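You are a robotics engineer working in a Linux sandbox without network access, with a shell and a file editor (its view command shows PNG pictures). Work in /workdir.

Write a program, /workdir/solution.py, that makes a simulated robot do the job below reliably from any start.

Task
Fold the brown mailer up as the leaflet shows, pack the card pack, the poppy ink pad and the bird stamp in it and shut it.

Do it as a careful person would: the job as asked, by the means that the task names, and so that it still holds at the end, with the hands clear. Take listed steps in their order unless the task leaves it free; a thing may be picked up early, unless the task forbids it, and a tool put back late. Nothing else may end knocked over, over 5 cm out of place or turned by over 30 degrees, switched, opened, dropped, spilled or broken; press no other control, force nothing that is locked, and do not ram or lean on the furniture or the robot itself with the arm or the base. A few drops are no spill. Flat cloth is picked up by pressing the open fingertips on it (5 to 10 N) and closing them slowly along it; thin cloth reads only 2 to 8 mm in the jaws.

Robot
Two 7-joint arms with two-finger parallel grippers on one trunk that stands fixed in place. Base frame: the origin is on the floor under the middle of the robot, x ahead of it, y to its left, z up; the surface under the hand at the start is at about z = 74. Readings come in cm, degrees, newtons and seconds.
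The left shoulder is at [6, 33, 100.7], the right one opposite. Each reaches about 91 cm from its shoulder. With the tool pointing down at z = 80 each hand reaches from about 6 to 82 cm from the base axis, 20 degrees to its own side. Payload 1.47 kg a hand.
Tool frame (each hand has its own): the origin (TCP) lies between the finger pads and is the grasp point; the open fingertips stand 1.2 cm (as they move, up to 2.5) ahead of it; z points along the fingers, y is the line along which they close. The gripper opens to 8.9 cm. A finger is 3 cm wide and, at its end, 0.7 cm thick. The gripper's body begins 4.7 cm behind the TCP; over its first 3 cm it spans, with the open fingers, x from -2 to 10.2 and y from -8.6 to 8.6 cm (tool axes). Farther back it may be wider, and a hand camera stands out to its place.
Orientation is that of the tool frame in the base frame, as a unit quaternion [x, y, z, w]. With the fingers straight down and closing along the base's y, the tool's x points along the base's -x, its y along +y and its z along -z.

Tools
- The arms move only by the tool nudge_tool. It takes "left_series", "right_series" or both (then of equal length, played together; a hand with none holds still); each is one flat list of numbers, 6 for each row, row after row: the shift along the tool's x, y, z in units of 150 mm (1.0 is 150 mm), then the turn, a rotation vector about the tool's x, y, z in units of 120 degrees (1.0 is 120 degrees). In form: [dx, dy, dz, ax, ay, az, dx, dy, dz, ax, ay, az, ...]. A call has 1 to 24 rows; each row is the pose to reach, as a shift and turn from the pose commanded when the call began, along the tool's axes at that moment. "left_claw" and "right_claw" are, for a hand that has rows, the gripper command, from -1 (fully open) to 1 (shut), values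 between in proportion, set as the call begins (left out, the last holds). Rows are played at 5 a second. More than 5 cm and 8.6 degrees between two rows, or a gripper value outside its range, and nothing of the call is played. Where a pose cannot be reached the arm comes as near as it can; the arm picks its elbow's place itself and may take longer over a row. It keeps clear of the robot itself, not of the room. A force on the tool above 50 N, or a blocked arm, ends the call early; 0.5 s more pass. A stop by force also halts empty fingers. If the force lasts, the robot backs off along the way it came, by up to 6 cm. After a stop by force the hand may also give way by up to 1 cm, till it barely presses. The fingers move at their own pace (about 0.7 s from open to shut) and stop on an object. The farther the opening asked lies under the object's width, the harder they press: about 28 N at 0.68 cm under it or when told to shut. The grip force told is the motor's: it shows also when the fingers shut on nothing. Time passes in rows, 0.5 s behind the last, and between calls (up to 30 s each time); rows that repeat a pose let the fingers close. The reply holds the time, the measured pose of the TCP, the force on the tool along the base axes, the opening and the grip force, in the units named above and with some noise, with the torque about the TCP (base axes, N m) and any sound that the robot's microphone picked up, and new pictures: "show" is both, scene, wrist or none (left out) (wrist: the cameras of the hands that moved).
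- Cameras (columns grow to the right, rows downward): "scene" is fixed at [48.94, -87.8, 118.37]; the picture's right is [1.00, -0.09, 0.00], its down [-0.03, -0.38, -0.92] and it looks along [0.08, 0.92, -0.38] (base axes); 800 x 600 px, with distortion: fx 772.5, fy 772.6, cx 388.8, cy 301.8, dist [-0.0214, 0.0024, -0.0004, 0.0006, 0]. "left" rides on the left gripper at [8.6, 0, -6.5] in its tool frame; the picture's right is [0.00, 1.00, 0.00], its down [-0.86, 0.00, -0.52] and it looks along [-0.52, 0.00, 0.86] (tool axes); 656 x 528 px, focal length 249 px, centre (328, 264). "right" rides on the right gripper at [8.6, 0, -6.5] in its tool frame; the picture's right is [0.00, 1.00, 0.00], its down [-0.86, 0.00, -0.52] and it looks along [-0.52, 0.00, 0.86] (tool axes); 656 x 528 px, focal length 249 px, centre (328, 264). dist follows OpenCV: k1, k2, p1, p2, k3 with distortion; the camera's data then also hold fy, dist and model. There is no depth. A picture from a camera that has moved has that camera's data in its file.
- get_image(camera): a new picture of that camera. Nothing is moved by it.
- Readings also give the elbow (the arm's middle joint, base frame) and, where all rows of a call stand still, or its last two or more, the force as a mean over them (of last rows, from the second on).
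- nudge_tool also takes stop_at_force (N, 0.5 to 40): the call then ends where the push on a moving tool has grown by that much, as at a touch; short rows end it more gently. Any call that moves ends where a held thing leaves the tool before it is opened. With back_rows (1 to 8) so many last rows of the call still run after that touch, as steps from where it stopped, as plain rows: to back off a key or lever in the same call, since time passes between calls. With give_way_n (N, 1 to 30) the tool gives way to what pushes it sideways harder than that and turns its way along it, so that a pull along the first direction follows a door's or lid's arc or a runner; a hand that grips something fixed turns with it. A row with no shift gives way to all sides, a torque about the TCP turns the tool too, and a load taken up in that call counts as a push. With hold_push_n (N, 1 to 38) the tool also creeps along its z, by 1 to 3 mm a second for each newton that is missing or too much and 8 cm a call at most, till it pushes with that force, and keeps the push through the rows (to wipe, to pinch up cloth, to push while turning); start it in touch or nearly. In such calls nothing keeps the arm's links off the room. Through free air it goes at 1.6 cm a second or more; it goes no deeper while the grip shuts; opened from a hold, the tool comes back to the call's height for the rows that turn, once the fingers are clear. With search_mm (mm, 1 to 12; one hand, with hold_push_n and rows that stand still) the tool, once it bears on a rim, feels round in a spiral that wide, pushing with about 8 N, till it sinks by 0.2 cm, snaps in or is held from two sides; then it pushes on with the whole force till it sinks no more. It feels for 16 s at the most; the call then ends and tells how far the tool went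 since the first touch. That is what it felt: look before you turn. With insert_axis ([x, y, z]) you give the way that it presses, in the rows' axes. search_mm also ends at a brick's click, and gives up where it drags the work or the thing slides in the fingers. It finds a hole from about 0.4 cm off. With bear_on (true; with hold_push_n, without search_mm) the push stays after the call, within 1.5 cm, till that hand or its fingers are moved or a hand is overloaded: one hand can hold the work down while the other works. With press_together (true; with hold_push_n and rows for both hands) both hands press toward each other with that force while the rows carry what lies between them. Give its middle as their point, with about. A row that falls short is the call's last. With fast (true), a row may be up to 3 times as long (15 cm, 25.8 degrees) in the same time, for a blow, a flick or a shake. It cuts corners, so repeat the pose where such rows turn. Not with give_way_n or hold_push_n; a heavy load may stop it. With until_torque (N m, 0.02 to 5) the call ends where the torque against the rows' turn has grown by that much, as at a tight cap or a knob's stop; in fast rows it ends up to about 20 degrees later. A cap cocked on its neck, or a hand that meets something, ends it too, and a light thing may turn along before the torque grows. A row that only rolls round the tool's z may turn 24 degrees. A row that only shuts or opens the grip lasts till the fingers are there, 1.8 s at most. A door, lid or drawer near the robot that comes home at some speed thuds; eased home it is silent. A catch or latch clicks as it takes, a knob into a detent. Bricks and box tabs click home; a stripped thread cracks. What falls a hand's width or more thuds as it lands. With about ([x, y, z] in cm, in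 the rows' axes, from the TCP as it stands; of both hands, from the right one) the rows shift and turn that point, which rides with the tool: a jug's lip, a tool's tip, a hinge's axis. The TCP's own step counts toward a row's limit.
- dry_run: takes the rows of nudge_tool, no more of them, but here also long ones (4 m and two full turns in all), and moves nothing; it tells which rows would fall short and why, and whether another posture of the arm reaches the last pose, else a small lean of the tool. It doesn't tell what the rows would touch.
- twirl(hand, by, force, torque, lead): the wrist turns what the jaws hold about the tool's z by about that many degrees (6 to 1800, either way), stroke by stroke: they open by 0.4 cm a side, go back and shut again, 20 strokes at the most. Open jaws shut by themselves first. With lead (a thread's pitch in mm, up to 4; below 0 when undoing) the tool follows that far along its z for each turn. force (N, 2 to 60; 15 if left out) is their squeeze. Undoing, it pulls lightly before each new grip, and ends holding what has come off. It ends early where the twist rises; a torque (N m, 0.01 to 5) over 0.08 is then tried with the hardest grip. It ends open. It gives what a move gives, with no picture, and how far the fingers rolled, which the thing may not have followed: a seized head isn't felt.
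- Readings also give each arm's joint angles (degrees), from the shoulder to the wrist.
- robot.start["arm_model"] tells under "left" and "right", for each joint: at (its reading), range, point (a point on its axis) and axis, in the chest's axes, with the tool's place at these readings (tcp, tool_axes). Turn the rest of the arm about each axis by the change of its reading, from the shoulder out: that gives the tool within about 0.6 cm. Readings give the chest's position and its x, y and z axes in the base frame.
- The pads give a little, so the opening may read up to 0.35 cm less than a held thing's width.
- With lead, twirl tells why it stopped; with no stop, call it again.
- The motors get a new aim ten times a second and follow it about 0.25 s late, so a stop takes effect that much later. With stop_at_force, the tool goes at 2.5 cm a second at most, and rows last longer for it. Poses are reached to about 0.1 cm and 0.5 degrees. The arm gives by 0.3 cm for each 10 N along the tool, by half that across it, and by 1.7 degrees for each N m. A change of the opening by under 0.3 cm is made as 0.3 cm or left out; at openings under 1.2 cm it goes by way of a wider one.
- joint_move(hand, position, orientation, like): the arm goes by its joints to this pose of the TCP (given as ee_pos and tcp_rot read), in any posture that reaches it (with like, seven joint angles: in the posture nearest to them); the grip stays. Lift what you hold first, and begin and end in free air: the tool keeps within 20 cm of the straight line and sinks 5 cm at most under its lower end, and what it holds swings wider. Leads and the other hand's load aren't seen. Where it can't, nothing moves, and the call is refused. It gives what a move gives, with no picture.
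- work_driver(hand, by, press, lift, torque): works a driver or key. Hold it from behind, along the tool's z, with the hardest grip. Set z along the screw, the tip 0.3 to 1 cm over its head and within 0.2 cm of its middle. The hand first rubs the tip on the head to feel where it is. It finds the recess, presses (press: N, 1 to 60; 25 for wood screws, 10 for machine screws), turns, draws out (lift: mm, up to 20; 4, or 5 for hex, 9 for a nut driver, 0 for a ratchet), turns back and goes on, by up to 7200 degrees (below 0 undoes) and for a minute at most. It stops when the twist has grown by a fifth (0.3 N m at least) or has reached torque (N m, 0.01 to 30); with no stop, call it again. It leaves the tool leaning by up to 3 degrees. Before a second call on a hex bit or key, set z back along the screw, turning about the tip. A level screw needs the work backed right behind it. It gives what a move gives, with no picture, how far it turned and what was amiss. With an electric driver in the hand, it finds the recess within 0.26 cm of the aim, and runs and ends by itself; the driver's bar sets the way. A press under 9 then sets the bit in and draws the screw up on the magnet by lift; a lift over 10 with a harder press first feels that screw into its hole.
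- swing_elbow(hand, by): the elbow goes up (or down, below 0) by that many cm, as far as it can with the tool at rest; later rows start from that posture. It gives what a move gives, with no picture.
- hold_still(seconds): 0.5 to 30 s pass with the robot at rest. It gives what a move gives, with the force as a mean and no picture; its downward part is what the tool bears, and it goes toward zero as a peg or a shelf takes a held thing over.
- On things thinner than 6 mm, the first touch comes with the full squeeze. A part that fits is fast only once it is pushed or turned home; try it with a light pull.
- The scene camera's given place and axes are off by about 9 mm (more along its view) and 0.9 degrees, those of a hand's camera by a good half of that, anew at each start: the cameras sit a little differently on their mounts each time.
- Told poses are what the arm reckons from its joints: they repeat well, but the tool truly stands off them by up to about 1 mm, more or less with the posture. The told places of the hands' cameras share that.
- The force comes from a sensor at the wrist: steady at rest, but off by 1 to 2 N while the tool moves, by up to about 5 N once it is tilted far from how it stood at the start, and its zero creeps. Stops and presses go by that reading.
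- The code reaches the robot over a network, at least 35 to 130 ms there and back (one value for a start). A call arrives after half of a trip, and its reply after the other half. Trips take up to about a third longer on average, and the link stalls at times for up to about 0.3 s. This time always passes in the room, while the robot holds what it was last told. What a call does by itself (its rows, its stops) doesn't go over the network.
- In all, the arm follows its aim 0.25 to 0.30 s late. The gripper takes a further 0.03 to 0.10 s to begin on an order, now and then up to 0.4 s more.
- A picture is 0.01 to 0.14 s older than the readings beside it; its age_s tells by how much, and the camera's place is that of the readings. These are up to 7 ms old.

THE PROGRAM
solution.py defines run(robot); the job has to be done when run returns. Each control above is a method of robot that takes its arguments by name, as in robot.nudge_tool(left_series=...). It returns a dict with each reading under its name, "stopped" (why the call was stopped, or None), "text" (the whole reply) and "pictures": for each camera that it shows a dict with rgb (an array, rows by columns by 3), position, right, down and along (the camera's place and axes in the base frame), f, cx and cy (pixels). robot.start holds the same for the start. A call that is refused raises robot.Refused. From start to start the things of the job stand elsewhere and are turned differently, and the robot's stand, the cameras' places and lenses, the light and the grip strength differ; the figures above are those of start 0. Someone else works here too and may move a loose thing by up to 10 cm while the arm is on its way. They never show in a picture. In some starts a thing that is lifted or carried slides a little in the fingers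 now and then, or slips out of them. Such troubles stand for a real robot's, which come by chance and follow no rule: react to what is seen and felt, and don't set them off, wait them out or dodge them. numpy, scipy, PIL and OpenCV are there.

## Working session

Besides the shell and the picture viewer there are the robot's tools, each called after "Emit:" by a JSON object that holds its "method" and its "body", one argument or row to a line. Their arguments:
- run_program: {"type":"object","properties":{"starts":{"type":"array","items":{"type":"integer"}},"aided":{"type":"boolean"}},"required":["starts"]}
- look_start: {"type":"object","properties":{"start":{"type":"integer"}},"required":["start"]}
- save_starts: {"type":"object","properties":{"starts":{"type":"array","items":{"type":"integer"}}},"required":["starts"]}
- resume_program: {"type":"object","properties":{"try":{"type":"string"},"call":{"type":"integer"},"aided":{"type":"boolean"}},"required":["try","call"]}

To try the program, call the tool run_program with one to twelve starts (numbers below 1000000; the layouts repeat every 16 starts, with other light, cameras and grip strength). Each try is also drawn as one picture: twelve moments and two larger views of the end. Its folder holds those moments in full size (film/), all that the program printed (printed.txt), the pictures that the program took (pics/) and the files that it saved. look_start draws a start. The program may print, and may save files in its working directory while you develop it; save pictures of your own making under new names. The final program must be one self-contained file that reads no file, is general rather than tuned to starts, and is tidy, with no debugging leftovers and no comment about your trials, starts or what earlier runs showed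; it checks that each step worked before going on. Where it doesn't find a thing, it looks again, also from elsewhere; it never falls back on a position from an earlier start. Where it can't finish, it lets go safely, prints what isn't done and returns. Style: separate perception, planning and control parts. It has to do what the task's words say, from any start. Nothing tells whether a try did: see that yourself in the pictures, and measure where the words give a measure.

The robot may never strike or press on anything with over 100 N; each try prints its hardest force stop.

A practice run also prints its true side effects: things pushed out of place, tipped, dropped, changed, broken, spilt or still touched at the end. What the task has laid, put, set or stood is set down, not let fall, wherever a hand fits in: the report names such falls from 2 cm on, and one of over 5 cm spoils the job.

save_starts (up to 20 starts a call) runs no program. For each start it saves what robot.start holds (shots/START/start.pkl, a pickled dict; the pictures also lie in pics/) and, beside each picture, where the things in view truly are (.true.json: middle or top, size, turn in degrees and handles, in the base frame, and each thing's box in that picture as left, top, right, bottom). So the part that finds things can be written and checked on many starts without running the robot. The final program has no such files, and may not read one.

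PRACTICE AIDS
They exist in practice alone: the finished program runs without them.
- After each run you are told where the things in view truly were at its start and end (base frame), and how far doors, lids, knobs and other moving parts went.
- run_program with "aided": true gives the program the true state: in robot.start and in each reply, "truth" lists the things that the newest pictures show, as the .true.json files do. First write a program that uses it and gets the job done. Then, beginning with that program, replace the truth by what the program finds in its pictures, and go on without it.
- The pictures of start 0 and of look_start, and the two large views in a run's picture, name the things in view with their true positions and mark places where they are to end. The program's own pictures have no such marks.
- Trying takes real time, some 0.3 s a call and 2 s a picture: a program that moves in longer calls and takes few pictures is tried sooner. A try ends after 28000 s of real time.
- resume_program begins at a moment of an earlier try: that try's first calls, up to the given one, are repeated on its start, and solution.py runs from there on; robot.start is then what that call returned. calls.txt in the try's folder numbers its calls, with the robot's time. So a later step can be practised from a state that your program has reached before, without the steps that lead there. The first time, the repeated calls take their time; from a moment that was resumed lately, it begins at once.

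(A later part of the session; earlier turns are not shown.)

```bash
cd /workdir && cat src/e_job.py
```

```text
# ======================================================================
# The job
# ======================================================================

TRIES = 3


def require(condition, otherwise):
    if not condition:
        raise Trouble(otherwise)


def apart(first, second):
    """Distance in cm and turn in degrees between two frames on the table."""
    return np.linalg.norm(first.origin[:2] - second.origin[:2]), abs((first.yaw - second.yaw + 180) % 360 - 180)


class Job:
    """The steps of the job, each with its checks. A step can be begun again with free hands."""

    def __init__(self, robot):
        self.arms = Arms(robot)
        self.shoulder = np.add(robot.start["chest position"], robot.start["arm_model"]["right"]["point"][0])
        self.mounts = {hand: np.zeros(6) for hand in HANDS}
        self.holding = dict.fromkeys(HANDS)
        self.mailer = None
        self.bench = None
        self.stack_height = CARD

    @property
    def box(self):
        return self.mailer.frame

    def angle(self, hinge):
        return self.mailer.angles[hinge]

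    def steps(self):
        """What is to be done, how, and the hinges that a failed attempt leaves in doubt."""
        def side(hand):
            return [f"{hand} {name}" for name in ("outer wall", "wall top", "inner wall")]

        def ears(hand):
            return [f"{hand} back ear", f"{hand} front ear"]

        walls = ["back wall", "front wall"]
        return [("find the mailer", self.survey, []),
                ("fold the back wall", self.fold_back_wall, walls[:1]),
                ("fold the front wall", self.fold_front_wall, walls),
                *[(f"fold the {hand} ears", partial(self.fold_ears, hand), walls + ears(hand)) for hand in ("right", "left")],
                ("fold the right side", self.fold_right_side, walls + side("right")),
                ("fold the left side", self.fold_left_side, side("left")),
                ("bring the box within reach", self.slide_box, []),
                *[(f"pack the {name}", partial(self.pack, name), []) for name in GOODS],
                ("fold the tuck flap", self.fold_tuck_flap, ["tuck flap"]),
                *[(f"fold the {hand} wing", partial(self.fold_wing, hand), [f"{hand} lid wing"]) for hand in ("right", "left")],
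                ("shut the lid", self.shut_lid, ["lid", "tuck flap"])]

    def attempt(self, step, hinges):
        """Does a step; after trouble it lets go, looks where things are and begins the step again."""
        for tries_left in reversed(range(TRIES)):
            try:
                if tries_left < TRIES - 1 and self.bench:
                    self.look_around(hinges)
                return step()
            except Trouble:
                self.let_go()
                if not tries_left:
                    raise

    # ---- looking

    def views(self, hands=HANDS):
        self.arms.wait(0.5)
        pictures = {hand: self.arms.picture(hand) for hand in hands}
        state = {hand: (self.arms.pose(hand), self.arms.opening(hand)) for hand in HANDS}
        return [View(hand, picture, self.mounts[hand], state) for hand, picture in pictures.items()]

    def expect(self, angles):
        self.mailer = self.mailer.folded(angles)

    def look(self, worked=None, doubt=10, hands=HANDS):
        """Finds the mailer anew. worked: the angles expected of the hinges just worked."""
        self.expect(worked or {})
        found = track_mailer(self.views(hands), self.mailer, dict.fromkeys(worked or {}, doubt))
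        require(found, "the mailer is not to be seen where it should be")
        for hand in HANDS:
            if self.holding[hand] == "front wall":
                off_wall = found.frame.local(self.arms.pose(hand).place)[1] + HALF_DEPTH
                found = found.moved(*found.frame.vector(0, off_wall, 0)[:2])
        self.mailer = found
        return found.frame

    def look_around(self, hinges):
        """Finds the mailer from several sides when little is known of these hinges."""
        views = []
        for poses in wide_watch_poses(self.box):
            self.arms.move({hand: [pose] for hand, pose in poses.items()})
            views += self.views()
        found = refind_mailer(views, self.mailer, hinges)
        require(found, "the mailer is lost from view")
        self.mailer = found
        self.arms.move({hand: [watch_pose(self.box, hand)] for hand in HANDS})

    def survey(self):
        """Finds the flat blank and the table's edge, and the cameras' true mounts with them."""
        arms = self.arms
        for hand, pose in survey_poses(*SEARCH_SPOTS[0])[0].items():
            arms.take_posture(hand, POSTURES[hand], pose)
        for spot in SEARCH_SPOTS:
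            self.mounts = {hand: np.zeros(6) for hand in HANDS}
            arms.move({hand: [pose] for hand, pose in survey_poses(*spot)[0].items()}, openings=dict.fromkeys(HANDS, 0))
            views = self.views()
            mailer = search_place(views, Mailer(Frame(*spot, -90)), 22, 180)
            for poses in survey_poses(*np.clip(mailer.frame.origin[:2], (50, 12), (56, 24)))[1:]:
                arms.move({hand: [pose] for hand, pose in poses.items()})
                views += self.views()
            mailer = fit_mailer(views, mailer, {}, (20, 14, 10, 7, 5, 4, 3, 3), calibrate=True)
            if all(agreement(views[k:k + 2], mailer) > 0.8 for k in range(0, len(views), 2)):
                self.mailer, self.bench = mailer, find_table_edge(views, mailer)
                if self.bench:
                    return
        raise Trouble("the flat mailer was not found")

    # ---- holding and letting go

    def hold_flat_wall(self, along):
        """The left hand presses the flat left wall on the table."""
        arms, box = self.arms, self.box
        if self.holding["left"] != "flat wall":
            arms.go("left", wall_hold_pose(box, 5, along), opening=6)
        else:
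            arms.go("left", arms.pose("left").raised(0.8))
        self.holding["left"] = "flat wall"
        arms.go("left", wall_hold_pose(box, 1, along))
        arms.go("left", pressing(wall_hold_pose(box, CARD, along), 20), step=1)

    def hold_front_wall(self, hand):
        """This hand pinches the front wall; the other one is free."""
        arms = self.arms
        if self.holding[hand] == "front wall":
            return
        for either in HANDS:
            self.release(either)
        box = self.look({"front wall": min(self.angle("front wall"), 85)}, 4)
        arms.go(hand, *pinch_approach(box, hand), pinch_pose(box, hand, along=-6.3), opening=4)
        self.holding[hand] = "front wall"
        require(arms.grip(hand, 0, 4) > 0.15, "the fingers missed the front wall")
        arms.go(hand, pressing(pinch_pose(box, hand), 4))
        self.expect({"front wall": 90})

    def hold_right_wall(self):
        arms, wall = self.arms, SideWall(self.box, "right")
        if self.holding["right"] != "side wall":
            arms.go("right", *wall.parting_path()[::-1], wall.astride(1.6), opening=3)
            self.holding["right"] = "side wall"
            require(arms.grip("right", 0, 4) > 0.7, "the fingers missed the right wall")
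            arms.go("right", pressing(wall.astride(1.6), 4))

    def release(self, hand):
        """Lets go of the mailer and takes the hand beside it."""
        arms, box, held = self.arms, self.box, self.holding[hand]
        if not held:
            return
        self.holding[hand] = None
        if held == "flat wall":
            way_out = [arms.pose(hand).raised(0.5), arms.pose(hand).backed(8)]
        elif held == "front wall":
            arms.grip(hand, 4)
            way_out = pinch_approach(box, hand)[::-1]
        else:
            arms.grip(hand, 3)
            way_out = [arms.pose(hand).raised(8.5), SideWall(box, hand).parting_path()[-1]]
        arms.go(hand, *way_out, watch_pose(box, hand))

    def let_go(self):
        """Frees both hands from wherever they are, the working one first, as far as that can be done."""
        arms = self.arms
        for hand in sorted(HANDS, key=lambda hand: self.holding[hand] is not None):
            with suppress(Trouble):
                if self.holding[hand] in GOODS:
                    self.set_down(arms.pose(hand).raised(TABLE - arms.pose(hand).tip()[2]))
                elif self.holding[hand]:
                    self.release(hand)
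                    continue
                if arms.squeezes(hand):
                    arms.grip(hand, arms.opening(hand) + 2)
                back = arms.pose(hand).backed(8)
                arms.go(hand, back, back.raised(max(0, TABLE + 22 - back.tip()[2])))
        for hand in HANDS if self.mailer else ():
            with suppress(Trouble):
                arms.go(hand, wide_watch_poses(self.box)[0][hand])
                arms.take_posture(hand, POSTURES[hand])

    # ---- front and back walls

    def place_blank(self):
        """Slides the blank under two fingertips to the table's edge."""
        arms, goal, gain, dragged = self.arms, folding_place(self.bench), 1.2, None

        def on(box, height, force=0):
            return {hand: [pressing(drag_pose(self.bench, box, hand, height), force)] for hand in HANDS}

        for _ in range(12):
            expected = self.box
            arms.move(on(expected, 9), openings=dict.fromkeys(HANDS, 0))
            box = self.look()
            off_across, off_edge, _ = np.abs(goal.local(box.origin))
            if off_across < 1.2 and off_edge < 0.6 and apart(box, goal)[1] < 3:
                return
            if dragged:
                way = way_between(dragged, goal)
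                gain = np.clip(gain * (way @ way) / max(way_between(dragged, box) @ way, 0.1), 1.1, gain + 0.8)
            dragged = None
            if apart(box, expected)[0] > 5:
                continue
            arms.move(on(box, 1.5))
            arms.move(on(box, CARD, 8), step=0.7)
            dragged, frames = box, drag_frames(box, goal, gain)
            arms.move({hand: [on(frame, CARD, 8)[hand][0] for frame in frames] for hand in HANDS})
            arms.move(on(frames[-1], 1.5))
            self.mailer = Mailer(goal, self.mailer.angles)
        raise Trouble("the blank would not slide to the table's edge")

    def lift_lid(self):
        """Rocks the blank over the table's edge so that a finger gets under the lid, and raises that."""
        arms, box = self.arms, self.box
        arms.move({"left": [overhang_pose(box, 8), overhang_pose(box, 1.2)],
                   "right": [under_lid_pose(box, 20, 11), under_lid_pose(box, 19, 5)]}, openings={"left": 8.9})
        arms.go("left", overhang_pose(box, see_saw_depth(box, self.bench)), step=0.4)
        arms.go("right", under_lid_pose(box, 18), under_lid_pose(box, 10.5), step=2)
        arms.go("left", overhang_pose(box, 1.5), step=0.6)
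        arms.go("left", overhang_pose(box, 6), floor_hold_pose(box, 8), floor_hold_pose(box, 4))
        arms.go("left", pressing(floor_hold_pose(box, CARD), 24), step=1)
        box = self.look({"back wall": 20, "right lid wing": 15})
        require(self.angle("back wall") > 8, "the finger did not get under the lid")
        arms.go("right", *[behind_lid_pose(box, angle) for angle in (*range(24, 97, 6), *range(88, 39, -6))])
        arms.go("left", floor_hold_pose(box, CARD), floor_hold_pose(box, 4), box.touch("left", (-10, -2, 7), (-15, 0), 70, 6))
        self.look({"back wall": 45, "right lid wing": 8}, 6)

    def fold_back_wall(self):
        arms = self.arms
        if self.angle("back wall") < 30:
            self.place_blank()
            self.lift_lid()
        else:
            arms.go("right", *beside_lid_path(self.box, self.angle("back wall") - 10), opening=0)
        self.hold_flat_wall(-2)
        box = self.look({"back wall": self.angle("back wall")})
        arms.go("right", *[behind_lid_pose(box, angle) for angle in np.linspace(50, 143, 15)])
        arms.wait(10)
        arms.go("right", *[behind_lid_pose(box, angle) for angle in np.linspace(143, 62, 10)])
        arms.go("right", arms.aim["right"].backed(12), watch_pose(box, "right"))
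        self.look({"back wall": 75})
        require(62 < self.angle("back wall") < 92, "the back wall does not stand upright")

    def fold_front_wall(self):
        arms, box = self.arms, self.box
        start = front_wall_pose(box, 0, 2.7)
        self.hold_flat_wall(2)
        arms.go("right", *front_wall_approach(box), start.raised(7), start, opening=0)
        arms.go("right", *[front_wall_pose(box, angle) for angle in (*np.linspace(0, 56, 12), *np.linspace(63, 142, 11))])
        arms.wait(10)
        self.mark("held")
        arms.go("right", *[front_wall_pose(box, angle) for angle in np.linspace(138, 60, 8)])
        arms.go("right", arms.aim["right"].backed(5), *front_wall_approach(box)[::-1], watch_pose(box, "right"))
        arms.take_posture("right", POSTURES["right"])
        self.release("left")
        self.look({"front wall": 82})
        require(self.angle("front wall") > 72, "the front wall does not stay up")

    # ---- ears

    def fold_ears(self, hand):
        arms = self.arms
        self.hold_front_wall(OTHER[hand])
        arms.go(hand, ear_approach(self.box, hand), opening=0)
        box = self.look()
        for end in (1, -1):
            reach, push, leave = ear_paths(box, hand, end)
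            arms.go(hand, *reach, *push)
            arms.wait(3)
            arms.go(hand, *leave)
        arms.go(hand, watch_pose(box, hand))
        ears = (f"{hand} back ear", f"{hand} front ear")
        self.look(dict.fromkeys(ears, 80))
        require(min(map(self.angle, ears)) > 60, f"a {hand} ear does not stay folded")

    def hold_left_ears(self):
        """Stands the back wall as steep as the front wall and keeps both so by their left ears."""
        self.hold_front_wall("right")
        arms, box = self.arms, self.box
        arms.go("left", box.hand("left", (-16, -2, 18), (-20, 0), 70))
        arms.take_posture("left", POSTURES["left"])
        arms.go("left", box.hand("left", (-14, -1, 14), (-10, -6)), ear_hold_pose(box, 10, -10.2),
                ear_hold_pose(box, 3, -10), opening=5)
        self.holding["left"] = "ears"
        arms.go("left", ear_hold_pose(box, 1.2, -10))
        arms.go("left", pressing(ear_hold_pose(box, 0.3, -10), 10), step=0.5)
        self.release("right")
        arms.go("right", *beside_lid_path(box, 58), opening=0)
        arms.go("right", *[behind_lid_pose(box, angle) for angle in (*np.linspace(60, 94, 6), 84)])
        arms.go("left", ear_hold_pose(box, 1.7))
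        require(arms.grip("left", 0, 4) > 0.15, "the fingers missed the left ears")
        arms.go("right", behind_lid_pose(box, 76), behind_lid_pose(box, 76, 22), watch_pose(box, "right"))
        arms.take_posture("right", POSTURES["right"])
        self.expect({"left front ear": 90, "left back ear": 90})
        self.look({"front wall": 83, "back wall": 82}, 4)
        require(self.angle("back wall") > 79, "the fingers missed the left back ear")

    # ---- side walls

    def raise_side(self, hand, pivot, degrees):
        """Lifts a side up against its ears. If it lies flat, the other hand tips the
        mailer so that a finger gets under it."""
        arms, other, wall = self.arms, OTHER[hand], SideWall(self.box, hand)
        seat, flat = arms.aim[other], self.angle(f"{hand} outer wall") < 25
        arms.move({other: [wall.tipping(seat, pivot, degrees * flat)], hand: wall.beside_path()}, openings={hand: 0})
        arms.go(hand, wall.pose(22, 3, 58, 90))
        arms.go(other, wall.tipping(seat, pivot, degrees * flat / 2), seat)
        self.mark("seated")
        arms.go(hand, *wall.raising_path())
        self.expect({f"{hand} front ear": 90, f"{hand} back ear": 90, f"{hand} outer wall": 88})
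        require(arms.opening(other) > 0.15, "the mailer slipped out of the fingers")
        self.look({f"{hand} wall top": self.angle(f"{hand} wall top") + 4}, 4)

    def roll_side(self, hand):
        """Rolls a raised side over its ears and holds it shut."""
        arms, wall = self.arms, SideWall(self.box, hand)
        arms.go(hand, *wall.creasing_path(), step=0.6)
        self.mark("creased")
        arms.go(hand, *wall.leaving_path())
        arms.go(hand, *wall.gathering_path(), opening=6)
        arms.go(hand, *wall.rolling_path(), step=1)
        for opening, poses in wall.closing_moves():
            arms.go(hand, *poses, opening=opening)
        self.holding[hand] = "side wall"
        self.expect({f"{hand} outer wall": 90, f"{hand} wall top": 85, f"{hand} inner wall": 95})
        self.mark("closed")
        require(0.8 < arms.opening(hand) < 1.1, f"the {hand} side wall did not roll over the ears")

    def lock_side(self, hand, clicks_before):
        """Presses the rolled wall with the palm until both tabs have clicked into the floor."""
        arms, wall = self.arms, SideWall(self.box, hand)
        for opening, force in ((1.25, 24), (1.05, 32), (1.1, 38), (1.0, 42)):
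            arms.grip(hand, opening)
            arms.go(hand, pressing(wall.astride(0.6), force), step=0.4)
            self.mark("palm")
            arms.go(hand, wall.astride(1.6))
            if arms.clicks >= clicks_before + 2:
                return
            arms.grip(hand, 1.5)
            if self.holding["left"] == "ears":
                arms.push_down("left", 0.3, 28)
        raise Trouble(f"the {hand} side wall does not click home")

    def fold_right_side(self):
        arms, clicks = self.arms, self.arms.clicks
        self.hold_left_ears()
        unloaded = arms.force("left")[2]
        self.raise_side("right", 25, 8)
        require(abs(arms.force("left")[2] - unloaded) < 5, "the mailer slid in the fingers")
        arms.push_down("left", 0.42, 30)
        self.expect({"front wall": 87, "back wall": 88})
        self.mark("screwed")
        self.roll_side("right")
        self.lock_side("right", clicks)
        arms.grip("right", 0, 4)
        arms.go("right", pressing(arms.aim["right"], 4))

    def fold_left_side(self):
        clicks = self.arms.clicks
        self.hold_right_wall()
        self.release("left")
        self.look({"left front ear": 84, "left back ear": 80}, 5)
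        self.raise_side("left", 9.98, 10)
        self.roll_side("left")
        self.lock_side("left", clicks)
        self.release("left")

    def slide_box(self):
        """Takes the box by its right wall to where both arms reach it."""
        self.hold_right_wall()
        arms, box, goal = self.arms, self.look(), packing_place(self.bench)
        held = arms.aim["right"]
        arms.go("right", Pose(goal.point(*box.local(held.place)), goal.axes @ box.axes.T @ held.axes), step=2)
        self.mailer = Mailer(goal, self.mailer.angles)
        arms.go("left", watch_pose(goal, "left"))
        self.release("right")
        shift, turn = apart(self.look({"back wall": 86}, 3), goal)
        require(shift < 1.5 and turn < 5, "the box did not come along")

    # ---- packing

    def find(self, name, level):
        return find_thing(self.views(["right"])[0], name, level)

    def search(self, name):
        for pose in goods_search_poses():
            self.arms.take_posture("right", GOODS_POSTURE, pose)
            thing = self.find(name, TABLE + TRAY_FLOOR)
            if thing:
                return thing
        raise Trouble(f"the {name} was not found")

    def pick(self, name, thing):
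        arms = self.arms
        for _ in range(5):
            grasp = plan_grasp(thing, GOODS[name], self.shoulder, self.box)
            require(grasp, f"the {name} is out of reach")
            arms.go("right", grasp.taking(7), opening=grasp.width + 1.8)
            seen = self.find(name, TABLE + TRAY_FLOOR) or self.search(name)
            near, thing = apart(seen, thing)[0] < 2, seen
            if near:
                grasp = plan_grasp(thing, GOODS[name], self.shoulder, self.box)
                arms.go("right", grasp.taking(3), opening=grasp.width + 1.8)
                arms.go("right", grasp.taking(0.3), step=1, stop_at_force=8)
                if abs(arms.grip("right", grasp.width - 0.4) - grasp.width) < 0.25:
                    self.holding["right"] = name
                    return grasp
                arms.grip("right", grasp.width + 1.8)
                arms.go("right", grasp.taking(7))
        raise Trouble(f"the {name} could not be gripped")

    def set_down(self, lowest):
        """Lowers the right hand toward this pose until its load rests, and opens it."""
        arms = self.arms
        arms.go("right", lowest, step=0.3, stop_at_force=4)
        self.holding["right"] = None
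        arms.grip("right", arms.opening("right") + 1, 2)

    def carry_in(self, grasp):
        """Takes what the right hand holds into the box. False if it slips out on the way."""
        arms, box = self.arms, self.box
        path = carrying_path(box, grasp)
        for poses in (path, [grasp.carrying(box, (0, 0.3, self.stack_height + 1.2))]):
            arms.go("right", *poses)
            self.mark("carried")
            held = arms.opening("right") > grasp.width - 0.25
            if not held:
                self.holding["right"] = None
                break
        else:
            self.set_down(grasp.carrying(box, (0, 0.3, CARD - 0.7)))
        arms.go("right", path[-1])
        return held

    def seen_in_box(self, name):
        view = self.views(["right"])[0]
        things = [find_thing(view, name, TABLE + height, 0.45) for height in (CARD, self.stack_height)]
        return any(thing and lies_within(self.box, thing) for thing in things)

    def fetch(self, name, thing):
        """True if the thing has come into the box."""
        grasp = self.pick(name, thing)
        self.look(hands=["left"])
        packed = self.carry_in(grasp) or self.seen_in_box(name)
        self.arms.go("right", *leaving_box_path(self.box))
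        return packed

    def pack(self, name):
        """Stacks one of the goods in the middle of the box; if it slips out on the way, fetches it again."""
        for _ in range(4):
            thing = self.search(name)
            if lies_within(self.box, thing) or self.fetch(name, thing):
                self.stack_height += GOODS[name][2]
                return
        raise Trouble(f"the {name} keeps slipping out")

    # ---- the lid

    def fold_tuck_flap(self):
        arms = self.arms
        arms.go("right", watch_pose(self.box, "right"))
        self.hold_front_wall("left")
        box, back_wall, flap = self.box, self.angle("back wall"), self.angle("tuck flap")
        start = tuck_pose(box, flap, back_wall)
        arms.go("right", *tuck_approach(box), start.backed(7), opening=6)
        arms.take_posture("right", TUCK_POSTURE)
        arms.go("right", start)
        require(arms.grip("right", 0, 4) > 0.15, "the fingers missed the tuck flap")
        arms.go("right", *[tuck_pose(box, angle, back_wall) for angle in np.linspace(flap, 116, 17)])
        arms.wait(8)
        arms.go("right", *[tuck_pose(box, angle, back_wall) for angle in np.linspace(110, 67, 7)])
        arms.grip("right", 3)
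        arms.go("right", arms.aim["right"].backed(7), box.hand("right", (24, 2, 22), (55, 0), 100))
        arms.take_posture("right", POSTURES["right"])
        self.look({"tuck flap": 66})
        require(self.angle("tuck flap") > 50, "the tuck flap does not stay folded")

    def fold_wing(self, hand):
        self.hold_front_wall(OTHER[hand])
        arms, box, side = self.arms, self.box, SIDE[hand]
        start = wing_pose(box, hand, 0, gap=2)
        arms.go(hand, box.hand(hand, (side * 24, 6, 17), (side * 58, 5), 90), start.backed(5), start, opening=0)
        arms.go(hand, *[wing_pose(box, hand, angle) for angle in np.linspace(10, 160, 15)])
        arms.wait(8)
        arms.go(hand, *[wing_pose(box, hand, angle, force=0) for angle in np.linspace(150, 80, 7)])
        arms.go(hand, box.hand(hand, (side * 22, 0, 16), (side * 55, 0), 90))
        self.look({f"{hand} lid wing": 92})
        require(self.angle(f"{hand} lid wing") > 78, f"the {hand} wing does not stay folded")

    def tuck_lid_in(self, lid):
        """The left hand tips the lid forward and steers the flap in behind the front wall."""
        arms, first = self.arms, np.clip(self.angle("lid") - 3, 0, 35)
        start = lid.astride(first, 0.9)
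        arms.go("left", start.backed(7), start, *[lid.astride(angle) for angle in np.linspace(first, 35, 8)], opening=8.9)
        arms.go("left", *[lid.astride(37, opening=Lid.OPENING)] * 4, opening=Lid.OPENING)
        for pose in lid.steering_path():
            arms.go("left", pose, step=0.5)
            self.mark("steer")
            require(np.linalg.norm(arms.force("left")) < 13, "the tuck flap does not go in")

    def shut_lid(self):
        self.release("right")
        arms, box = self.arms, self.look()
        lid, beside = Lid(box), box.hand("right", (17, -2, 14), (32, 0), 180)
        arms.go("right", beside, top_hold_pose(box, 3), top_hold_pose(box, 0.7), opening=0)
        arms.go("right", pressing(top_hold_pose(box, 0), 20), step=0.6)
        arms.go("left", box.hand("left", (-18, -2, 27), (-10, 0), 200), opening=Lid.OPENING)
        if self.angle("lid") < 65:
            self.tuck_lid_in(lid)
        else:
            arms.go("left", lid.shut().raised(12), lid.shut().raised(5))
        arms.go("left", pressing(lid.shut(), 20), step=0.5)
        self.mark("pressed")
        arms.wait(20)
        arms.go("left", lid.shut().raised(2), step=0.5)
        arms.move({"left": [lid.shut().raised(10), box.hand("left", (-18, -2, 20), (-20, 0), 200), watch_pose(box, "left", 10)],
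                   "right": [top_hold_pose(box, 3), beside, watch_pose(box, "right", 10)]})
        arms.wait(5)
        self.expect({"tuck flap": 90, "left lid wing": 90, "right lid wing": 90})
        self.look({"lid": 75}, 10)
        require(self.angle("lid") + self.angle("back wall") > 172, "the lid is not shut")


def run(robot):
    job = Job(robot)
    steps = job.steps()
    for number, (_, step, hinges) in enumerate(steps):
        try:
            job.attempt(step, hinges)
        except Trouble as trouble:
            print(f"Stopped, as {trouble}. Not done: {', '.join(task for task, _, _ in steps[number:])}.")
            return
    print("The mailer is folded, packed and shut.")
```

```bash
cd /workdir && cat src/b_ctl.py && cat src/c_see.py
```

```text
# ======================================================================
# Control
# ======================================================================

class Trouble(Exception):
    """A step did not go as planned."""


def lean_and_heading(hand, axes):
    """Splits a tool's orientation into a lean from upright and a heading that
    runs on without a jump over the wrist's range."""
    across = np.cross(-UP, axes[:, 2])
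    size = np.linalg.norm(across)
    lean = across / size * np.arctan2(size, -axes[2, 2]) if size > 1e-9 else np.zeros(3)
    level = Rotation.from_rotvec(-lean).as_matrix() @ axes @ TOOL_DOWN.T
    heading = -SIDE[hand] * np.degrees(np.arctan2(level[1, 0], level[0, 0]))
    return lean, -SIDE[hand] * ((heading + 50) % 360 - 50)


def rows_through(hand, start, poses, step, swing=8.0):
    """Rows from start through the poses, no longer than step cm and swing degrees."""
    rows = []
    for goal in poses:
        lean0, heading0 = lean_and_heading(hand, start.axes)
        lean1, heading1 = lean_and_heading(hand, goal.axes)
        turn = np.hypot(np.degrees(np.linalg.norm(lean1 - lean0)), heading1 - heading0)
        count = max(1, int(np.ceil(max(np.linalg.norm(goal.place - start.place) / step, turn / swing))))
        while True:
            leg = [Pose(start.place + (goal.place - start.place) * share,
                        Rotation.from_rotvec(lean0 + (lean1 - lean0) * share).as_matrix()
                        @ turn_about(UP, heading0 + (heading1 - heading0) * share) @ TOOL_DOWN)
                   for share in np.linspace(0, 1, count + 1)]
            if max(angle_between(a.axes, b.axes) for a, b in zip(leg, leg[1:])) <= swing + 0.3:
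                break
            count += 1
        rows += leg[1:]
        start = goal
    return rows


class Arms:
    """Moves the two hands through poses given in the base frame."""

    def __init__(self, robot):
        self.robot = robot
        self.reply = robot.start
        self.aim = {hand: self.pose(hand) for hand in HANDS}
        self.clicks = 0

    def pose(self, hand):
        return Pose(self.reply[f"{hand}_ee_pos"], Rotation.from_quat(self.reply[f"{hand}_tcp_rot"]).as_matrix())

    def force(self, hand):
        return np.array(self.reply[f"{hand}_ft_force"], float)

    def opening(self, hand):
        return self.reply[f"{hand}_width"]

    def squeezes(self, hand):
        return self.opening(hand) > 0.15 and self.reply[f"{hand}_grasp_force"] > 5

    def picture(self, camera):
        return self.call("get_image", camera=camera)["pictures"][camera]

    def call(self, name, **arguments):
        try:
            reply = getattr(self.robot, name)(**arguments)
        except self.robot.Refused as refusal:
            raise Trouble(f"the robot refused {name}: {refusal}") from refusal
        self.reply = {**self.reply, **reply}
        self.clicks += sum(line.count("click") for line in reply["text"].splitlines() if line.startswith("heard"))
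        return reply

    def wait(self, seconds):
        self.call("hold_still", seconds=seconds)

    def move(self, paths, step=4.5, openings=None, **options):
        """Takes each hand in paths through its poses. True if a force stop that
        was asked for ended the move; any other early end raises Trouble."""
        rows = {hand: rows_through(hand, self.aim[hand], poses, step) for hand, poses in paths.items()}
        for hand, opening in (openings or {}).items():
            options[f"{hand}_claw"] = float(np.clip(1 - 2 * opening / 8.9, -1, 1))
        while any(rows.values()):
            count = min(24, max(len(left_over) for left_over in rows.values()))
            batch = {hand: (left_over + [(left_over or [self.aim[hand]])[-1]] * count)[:count]
                     for hand, left_over in rows.items()}
            series = {f"{hand}_series": self.series(hand, poses) for hand, poses in batch.items()}
            reply = self.call("nudge_tool", **series, **options)
            short = [f"{key}: {reply[key]}" for key in reply if key.endswith("the arm can")]
            stopped = reply["stopped"] or ""
            if not stopped and not short:
                self.aim.update({hand: poses[-1] for hand, poses in batch.items()})
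                rows = {hand: left_over[count:] for hand, left_over in rows.items()}
                continue
            wanted, self.aim = self.aim, {hand: self.pose(hand) for hand in HANDS}
            if "as much as was asked" in stopped:
                return True
            if "held thing" not in stopped:
                raise Trouble(stopped or short[0])
            done = int(stopped.split("row ")[1].split()[0])
            wanted.update({hand: poses[done - 1] for hand, poses in batch.items()})
            rows = {hand: rows_through(hand, self.aim[hand], [wanted[hand]], step) + rows.get(hand, [])[done:]
                    for hand in HANDS}
        return False

    def series(self, hand, poses):
        start = self.aim[hand]
        numbers = []
        for pose in poses:
            numbers += list(start.axes.T @ (pose.place - start.place) / 15)
            numbers += list(np.degrees(Rotation.from_matrix(start.axes.T @ pose.axes).as_rotvec()) / 120)
        return [float(number) for number in numbers]

    def go(self, hand, *poses, opening=None, **options):
        return self.move({hand: poses}, openings=None if opening is None else {hand: opening}, **options)

    def grip(self, hand, opening, rows=3):
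        self.go(hand, *[self.aim[hand]] * rows, opening=opening)
        return self.opening(hand)

    def push_down(self, hand, depth, most):
        """Pushes the hand down until it has truly sunk by depth or bears the most newtons."""
        start = self.pose(hand).place[2]
        for _ in range(8):
            missing = depth - (start - self.pose(hand).place[2])
            if missing < 0.04 or self.force(hand)[2] > most:
                break
            self.go(hand, self.aim[hand].raised(-min(missing, 0.4)))
        self.go(hand, self.aim[hand].raised(self.pose(hand).place[2] - self.aim[hand].place[2] - 0.15))

    def take_posture(self, hand, joints, pose=None):
        """Brings the arm near this posture, with the tool at the pose or where it is."""
        pose = pose or self.aim[hand]
        self.call("joint_move", hand=hand, position=[float(v) for v in pose.place], like=[float(v) for v in joints],
                  orientation=[float(v) for v in Rotation.from_matrix(pose.axes).as_quat()])
        self.aim[hand] = self.pose(hand)


# ======================================================================
# Perception
# ======================================================================

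NAMES = list(PANELS)
MAP_ORIGIN = np.array([-26.0, -15.0])
MAP_SCALE = 20


def panel_map():
    """The number of the panel at each spot of the flat blank, -1 beside it."""
    numbers = np.full((50 * MAP_SCALE, 52 * MAP_SCALE), -1, np.int16)
    for number, (*_, outline) in enumerate(PANELS.values()):
        cv2.fillPoly(numbers, [np.round((np.array(outline) - MAP_ORIGIN) * MAP_SCALE).astype(np.int32)], number)
    return numbers


def panel_rims(spacing=0.6):
    """Spots along the panels' rims in the flat blank: panel number, place, direction, way outward."""
    rims = []
    for number, (*_, outline) in enumerate(PANELS.values()):
        corners = np.column_stack([outline, np.full(len(outline), CARD / 2)])
        for first, second in zip(corners, np.roll(corners, -1, axis=0)):
            along = unit(second - first)
            count = int(np.linalg.norm(second - first) / spacing)
            rims += [(number, first + (second - first) * (k + 0.5) / count, along, np.cross(along, UP))
                     for k in range(count)]
    return [np.array(column) for column in zip(*rims)]


def hangs_on(name, hinge):
    return name is not None and (name == hinge or hangs_on(PANELS[name][0], hinge))


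PANEL_MAP = panel_map()
RIM_PANEL, RIM_PLACE, RIM_ALONG, RIM_OUTWARD = panel_rims()
MOVES_WITH = {hinge: np.array([hangs_on(name, hinge) for name in NAMES]) for hinge in NAMES}


def hand_outline(opening, own):
    """Corner lists, in the tool frame, of convex pieces that cover a hand."""
    def slab(x_from, x_to, y_from, y_to, z):
        return [(x, y, z) for x in (x_from, x_to) for y in (y_from, y_to)]

    tip, pad = tip_ahead(opening), opening / 2
    pieces = [slab(-2, 2.4, -5.3, 5.3, -4.5) + slab(-4.7, 4, -5.3, 5.3, -10)]
    for side in (-1, 1):
        root = slab(-1.5, 1.5, side * pad, side * (pad + 1.6), tip - 3.4)
        pieces.append(root + slab(-1.5, 1.5, side * pad, side * (pad + 0.8), tip))
        pieces.append(root + slab(-1.5, 1.5, side * pad / 2, side * (pad + 4.2), tip - 6.5))
    if not own:
        pieces.append(slab(-4.7, 4.7, -5.3, 5.3, -10) + slab(-5, 5, -5, 5, -32))
        pieces.append(slab(7, 10.5, -1.8, 1.8, -5.5) + slab(3, 11.5, -1.8, 1.8, -13))
    return [np.array(piece) for piece in pieces]


class View:
    """A hand camera's picture. mount is the camera's shift and turn from its
    told place; hands maps each hand to its pose and opening."""

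    def __init__(self, hand, picture, mount, hands):
        self.hand, self.mount = hand, mount
        self.told = Pose(picture["position"], np.column_stack([picture[key] for key in ("right", "down", "along")]))
        self.focal, self.centre = picture["f"], np.array([picture["cx"], picture["cy"]])
        self.colour = np.log(cv2.GaussianBlur(picture["rgb"].astype(np.float32), (0, 0), 0.7) + 4)
        self.warmth = self.colour[..., 0] - self.colour[..., 2]
        self.brown = np.clip((self.warmth - 0.15) / 0.5, 0, 1)
        self.light = self.colour[..., :2].mean(axis=2)
        self.update()
        hidden = np.zeros(self.light.shape, np.uint8)
        for name, (pose, opening) in hands.items():
            for piece in hand_outline(opening, own=name == hand):
                pixels, depth = self.project(piece @ pose.axes.T + pose.place)
                if depth.max() > 0:
                    cv2.fillConvexPoly(hidden, cv2.convexHull(pixels.astype(np.int32)), 1)
        self.clear = 1 - cv2.dilate(hidden, np.ones((13, 13), np.uint8)).astype(np.float32)

    def update(self):
        self.place = self.told.place + self.told.axes @ self.mount[:3]
        self.axes = self.told.axes @ Rotation.from_rotvec(np.radians(self.mount[3:])).as_matrix()

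    def project(self, points):
        local = (points - self.place) @ self.axes
        return self.centre + self.focal * local[..., :2] / np.maximum(local[..., 2:], 0.5), local[..., 2]

    def rays(self, pixels):
        """Directions through the pixels, one unit long along the camera's axis."""
        return np.concatenate([(pixels - self.centre) / self.focal, np.ones_like(pixels[..., :1])], -1) @ self.axes.T

    @staticmethod
    def read(image, pixels):
        spots = pixels.astype(np.float32).reshape(len(pixels), -1, 2)
        return cv2.remap(image, spots, None, cv2.INTER_LINEAR).reshape(pixels.shape[:-1] + image.shape[2:])


def first_hits(view, pixels, turns, shifts):
    """How deep the mailer lies behind each pixel; infinite beside it."""
    starts = np.einsum("pi,pij->pj", view.place - shifts, turns)[:, None]
    rays = view.rays(pixels) @ turns
    depth = (CARD / 2 - starts[..., 2]) / np.where(np.abs(rays[..., 2]) > 1e-6, rays[..., 2], 1e-6)
    spots = (starts[..., :2] + depth[..., None] * rays[..., :2] - MAP_ORIGIN) * MAP_SCALE
    spots = np.clip(spots + 0.5, 0, np.array(PANEL_MAP.shape[::-1]) - 1).astype(int)
    hit = (PANEL_MAP[spots[..., 1], spots[..., 0]] == np.arange(len(turns))[:, None]) & (depth > 0)
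    return np.where(hit, depth, np.inf).min(axis=0)


class Rims:
    """The rims of the mailer that a view should show, against the room (outer)
    or against card that lies farther off."""

    def __init__(self, view, mailer):
        turns, shifts = mailer.placed()
        own = turns[RIM_PANEL]
        points, along, outward = (np.einsum("nij,nj->ni", own, column) for column in (RIM_PLACE, RIM_ALONG, RIM_OUTWARD))
        points += shifts[RIM_PANEL]
        across = np.cross(along, points - view.place)
        across *= np.sign((across * outward).sum(1))[:, None] / np.linalg.norm(across, axis=1)[:, None]
        pixels, depth = view.project(points)
        normals = (across @ view.axes)[:, :2]
        stretch = np.linalg.norm(normals, axis=1)
        normals /= stretch[:, None]
        front = first_hits(view, pixels, turns, shifts)
        behind = np.min([first_hits(view, view.project(points + gap * across)[0], turns, shifts)
                         for gap in (0.3, 0.6)], axis=0)
        faces = own[:, :, 2]
        points += faces * np.sign((faces * across).sum(1))[:, None] * CARD / 2
        pixels = view.project(points)[0]
        sight = np.abs((along * (points - view.place)).sum(1)) / np.linalg.norm(points - view.place, axis=1)
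        keep = (depth > 3) & (front > depth - 0.4) & (behind > depth + 1.5) & (sight < 0.97)
        keep &= view.read(view.clear, pixels) > 0.99
        self.view = view
        self.panels, self.points, self.across = RIM_PANEL[keep], points[keep], across[keep]
        self.pixels, self.normals, self.outer = pixels[keep], normals[keep], np.isinf(behind[keep])
        self.scale = view.focal / (depth * stretch)[keep]

    def steps(self, reach):
        """How much the picture looks like each rim at whole pixels' distances from it."""
        offsets = np.arange(-reach - 2, reach + 3)
        line = self.pixels[:, None] + offsets[None, :, None] * self.normals[:, None]
        sideways = (self.normals[:, ::-1] * (1.5, -1.5))[:, None]
        brown, light = (sum(self.view.read(image, line + k * sideways) for k in (-1, 0, 1)) / 3
                        for image in (self.view.brown, self.view.light))
        brown, light = ((row[:, :-4] + row[:, 1:-3] - row[:, 3:-1] - row[:, 4:]) / 2 for row in (brown, light))
        clear = self.view.read(self.view.clear, line[:, 2:-2]) > 0.99
        return np.where(self.outer[:, None], brown, np.abs(light) * 2) * clear

    def match(self, reach):
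        """How many pixels farther out each rim is seen, and how surely (0 to 1)."""
        steps = self.steps(reach + 1)
        middle = steps[:, 1:-1]
        offsets = np.arange(-reach, reach + 1)
        peaks = np.where((middle >= steps[:, :-2]) & (middle >= steps[:, 2:]), np.minimum(middle, 0.6), 0)
        best = (peaks * (1 - 0.6 * (offsets / reach) ** 2)).argmax(axis=1)
        before, top, after = (steps[np.arange(len(best)), best + k] for k in range(3))
        finer = np.clip((after - before) / np.maximum(4 * top - 2 * before - 2 * after, 1e-6), -0.5, 0.5)
        sure = np.clip((peaks[np.arange(len(best)), best] - 0.1) / 0.4, 0, 1)
        return offsets[best] + finer, sure

    def slopes(self, mailer, hinges):
        """Pixels that each rim moves outward per cm or degree of the mailer's x, y
        and yaw, of the hinges, and of the camera's mount."""
        def turning(axis, pivot):
            return np.radians((np.cross(axis, self.points - pivot) * self.across).sum(1))

        turns, shifts = mailer.placed()
        columns = [self.across[:, 0], self.across[:, 1], turning(UP, mailer.frame.origin)]
        for name in hinges:
            number, (_, hinge, axis, _) = NAMES.index(name), PANELS[name]
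            pivot = turns[number] @ (*hinge, CARD / 2) + shifts[number]
            columns.append(turning(turns[number] @ (*axis, 0), pivot) * MOVES_WITH[name][self.panels])
        columns += [-self.across @ axis for axis in self.view.axes.T]
        columns += [-turning(axis, self.view.place) for axis in self.view.axes.T]
        return np.column_stack(columns) * self.scale[:, None]


def search_place(views, mailer, reach, swing):
    """The mailer, moved and turned to where its outline best parts brown from the rest."""
    for step, turn_step in ((2.0, 6.0), (0.7, 2.0)):
        shifts = np.mgrid[-reach:reach + 0.1:step, -reach:reach + 0.1:step, 0:1].reshape(3, -1).T
        yaws = np.arange(-swing, swing + 0.1, turn_step)
        scores = np.zeros((len(yaws), len(shifts)))
        for view in views:
            rims = Rims(view, mailer)
            points, across = rims.points[rims.outer][::3], rims.across[rims.outer][::3]
            pairs = np.array([points - step * across, points + step * across]) - mailer.frame.origin
            for number, yaw in enumerate(yaws if len(points) else []):
                pixels, _ = view.project(pairs @ turn_about(UP, yaw).T + mailer.frame.origin + shifts[:, None, None])
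                brown, clear = view.read(view.brown, pixels), view.read(view.clear, pixels)
                scores[number] += ((brown[:, 0] - brown[:, 1]) * clear.prod(axis=1)).sum(axis=1)
        best_yaw, best_shift = np.unravel_index(scores.argmax(), scores.shape)
        mailer = mailer.moved(*shifts[best_shift, :2], yaws[best_yaw])
        reach, swing = 1.4 * step, turn_step
    return mailer


def fit_mailer(views, mailer, doubts, reaches=(14, 10, 7, 5, 4, 3, 3), calibrate=False):
    """Fits the mailer's place, the hinges in doubts (name: degrees of doubt) and, if
    asked, the cameras' mounts to the rims in the views."""
    hinges = list(doubts)
    size = 3 + len(hinges)
    prior = np.array([2, 2, 6, *doubts.values()] + ([0.5] * 3 + [0.6] * 3) * 2, float) ** -2
    gone = np.zeros(size + 12)
    free = size + 12 * calibrate
    for reach in reaches:
        normal, pull = np.diag(prior), -prior * gone
        for view in views:
            rims = Rims(view, mailer)
            if not len(rims.points):
                continue
            offsets, sure = rims.match(reach)
            weights = 0.25 * sure * np.where(rims.outer, 1, 0.5) / (1 + (offsets / (0.4 * reach)) ** 2)
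            slopes = rims.slopes(mailer, hinges)
            used = np.r_[:size, size + 6 * HANDS.index(view.hand) + np.arange(6)]
            normal[np.ix_(used, used)] += slopes.T @ (slopes * weights[:, None])
            pull[used] += slopes.T @ (weights * offsets)
        change = np.zeros_like(gone)
        change[:free] = np.linalg.solve(normal[:free, :free], pull[:free])
        gone += change
        mailer = mailer.moved(*change[:3]).folded({name: mailer.angles[name] + more
                                                   for name, more in zip(hinges, change[3:])})
        for hand, mount in {view.hand: view.mount for view in views}.items():
            mount += change[size + 6 * HANDS.index(hand):][:6]
        for view in views:
            view.update()
    return mailer


def agreement(views, mailer):
    """The share of the mailer's outline that the views show where it should be."""
    found = []
    for view in views:
        rims = Rims(view, mailer)
        if len(rims.points):
            found += list(rims.steps(3).max(axis=1)[rims.outer] > 0.3)
    return sum(found) / max(len(found), 40)


def search_angle(views, mailer, hinge, doubt):
    """The mailer with this hinge at the angle whose rims the views show best."""
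    def score(angle):
        total = -0.5 * ((angle - mailer.angles[hinge]) / doubt) ** 2
        for view in views:
            rims = Rims(view, mailer.folded({hinge: angle}))
            if len(rims.points):
                total += (np.clip(rims.steps(3).max(axis=1), 0, 0.5) - 0.25)[MOVES_WITH[hinge][rims.panels]].sum()
        return total

    angles = mailer.angles[hinge] + np.arange(-2.5, 2.51, 0.2) * doubt
    return mailer.folded({hinge: max(angles, key=score)})


def track_mailer(views, mailer, doubts):
    """The mailer as the views show it, starting from a guess, or None. doubts
    holds, in degrees, how little is known of the hinges that were just worked."""
    all_doubts = dict.fromkeys(NAMES[1:], 2.0) | doubts
    found = []
    for moved in (False, True):
        guess = search_place(views, mailer, 12, 24) if moved else mailer
        for hinge, doubt in doubts.items():
            guess = search_angle(views, guess, hinge, doubt)
        guess = fit_mailer(views, guess, all_doubts)
        found.append((agreement(views, guess), moved, guess))
        if found[-1][0] > 0.8:
            break
    share, _, best = max(found)
    return best if share > 0.6 else None


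def refind_mailer(views, mailer, hinges):
    """Like track_mailer, for a mailer that may have been pushed and whose hinges may stand at any angle."""
    found = []
    for moved in (False, True):
        guess = search_place(views, mailer, 16, 48) if moved else mailer
        for hinge in hinges:
            guess = search_angle(views, guess.folded({hinge: 55}), hinge, 24)
        guess = track_mailer(views, guess, dict.fromkeys(hinges, 6))
        found += [(agreement(views, guess), moved, guess)] if guess else []
    return max(found)[2] if found else None


def find_table_edge(views, mailer):
    """Axes on the table's front edge: the straight step in colour nearest to the mailer's middle."""
    middle = mailer.frame.origin
    ahead, aside = np.arange(-32, 4, 0.1), np.arange(-36, 36.1, 1.5)
    found = []
    for yaw in np.arange(-100, -79.9, 0.5):
        frame = Frame(middle[0], middle[1], yaw)
        points = middle + aside[:, None, None] * frame.axes[:, 0] + ahead[:, None] * frame.axes[:, 1]
        steps, counts = 0, 0
        for view in views:
            pixels, _ = view.project(points)
            colour = view.read(view.colour, pixels)
            bare = (view.read(view.clear, pixels) > 0.99) & (view.read(view.brown, pixels) < 0.4)
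            valid = bare[:, :-12] & bare[:, 12:]
            steps += (np.minimum(np.abs(colour[:, 4:-8] - colour[:, 8:-4]).max(axis=2), 0.5) * valid).sum(axis=0)
            counts += valid.sum(axis=0)
        found.append(steps / (counts + 20))
    found = np.array(found)
    best = found.max(axis=0)
    if best.max() < 0.15:
        return None
    last = np.flatnonzero(best > 0.7 * best.max())[-1]
    place = last - best[last::-1][:10].argmax()
    yaw = -100 + 0.5 * found[:, place].argmax()
    return Frame(*Frame(middle[0], middle[1], yaw).point(0, ahead[place + 6], 0)[:2], yaw)


def ramp(values, low, high):
    return np.clip((values - low) / (high - low), 0, 1)


def surroundings(image):
    """The median of a wide window round each pixel."""
    return cv2.resize(median_filter(image[4::8, 4::8], 25), image.shape[::-1])


def colour_maps(view, name):
    """Where the picture has the colour that gives this thing away, and where any of its colours."""
    red, green, blue = np.moveaxis(view.colour, -1, 0)
    lit = ramp(view.colour.max(axis=2), 2.7, 3.1)
    if name == "card pack":
        telling = ramp(blue - red, 0.2, 0.5) * lit
        plain = np.maximum(ramp(view.warmth, 0.55, 0.4), ramp(surroundings(view.warmth) - view.warmth, 0.15, 0.3))
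        return telling, np.maximum(telling, plain * ramp(view.light - surroundings(view.light), 0.1, 0.35))
    if name == "poppy ink pad":
        telling = ramp(red - green, 0.6, 0.9) * lit
    else:
        telling = ramp(green - blue - 2 * (red - green), 0.02, 0.16) * ramp(view.warmth, 0.4, 0.6) * lit
    return telling, telling


def block_scores(view, colours, size, places, yaws, margin):
    """How well blocks with their feet at these places part the colours from the rest."""
    length, width, height = size
    shares = np.linspace(-0.85, 0.85, 7)
    rim = np.array([(s * length / 2, k * width / 2, 0) for s in (-1, 1) for k in shares]
                   + [(k * length / 2, s * width / 2, 0) for s in (-1, 1) for k in shares])
    outward = np.repeat([(-1, 0, 0), (1, 0, 0), (0, -1, 0), (0, 1, 0)], len(shares), axis=0)
    scores = []
    for yaw in yaws:
        turn = turn_about(UP, yaw).T
        points, ways = places[:, None] + rim @ turn, outward @ turn
        points[..., 2] += height * (((view.place - points) * ways).sum(axis=2) < 0)
        pixels, _ = view.project(points[:, None] + np.array([-margin, margin])[:, None, None] * ways)
        inner, outer = np.moveaxis(view.read(colours, pixels), 1, 0)
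        clear = view.read(view.clear, pixels).prod(axis=1)
        scores.append(((inner - outer) * clear + 0.3 * (1 - clear)).mean(axis=1))
    return np.array(scores)


def block_guesses(view, colours, size, guess, shifts, turns, margin):
    """Scores, places and yaws of blocks that are shifted and turned from the guess."""
    places = guess.origin + np.array([(x, y, 0) for x, y in product(shifts, shifts)])
    return block_scores(view, colours, size, places, guess.yaw + turns, margin), places, guess.yaw + turns


def fit_block(view, colours, size, spot):
    """How well a block near this spot fits the colours, and its axes."""
    guess = Frame(spot[0], spot[1], 0, spot[2])
    scores, places, yaws = block_guesses(view, colours, size, guess, np.linspace(-5, 5, 21), np.arange(0, 180, 10), 0.45)
    turn, shift = np.unravel_index(scores.argmax(), scores.shape)
    guess = Frame(*places[shift, :2], yaws[turn], spot[2])
    scores, places, yaws = block_guesses(view, colours, size, guess, np.linspace(-0.6, 0.6, 9), np.linspace(-10, 10, 9), 0.25)
    weights = np.maximum(scores - scores.max() + 0.03, 0)
    place, yaw = np.average(places, 0, weights.sum(axis=0)), np.average(yaws, 0, weights.sum(axis=1))
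    return scores.max(), Frame(*place[:2], yaw, spot[2])


def find_thing(view, name, level, least=0.6):
    """The axes of one of the goods that lies with its foot at this level, or None."""
    size = GOODS[name]
    telling, colours = colour_maps(view, name)
    blobs = cv2.morphologyEx((telling * view.clear > 0.5).astype(np.uint8), cv2.MORPH_CLOSE, np.ones((7, 7), np.uint8))
    _, _, stats, middles = cv2.connectedComponentsWithStats(blobs)
    fits = [(least, None)]
    for area, ray in zip(stats[1:, cv2.CC_STAT_AREA], view.rays(middles[1:])):
        depth = (level + size[2] - view.place[2]) / min(ray[2], -1e-6)
        if depth < 70 and 1 < area * (depth / view.focal) ** 2 < 150:
            fits.append(fit_block(view, colours, size, view.place + depth * ray - size[2] * UP))
    return max(fits, key=lambda fit: fit[0])[1]
```

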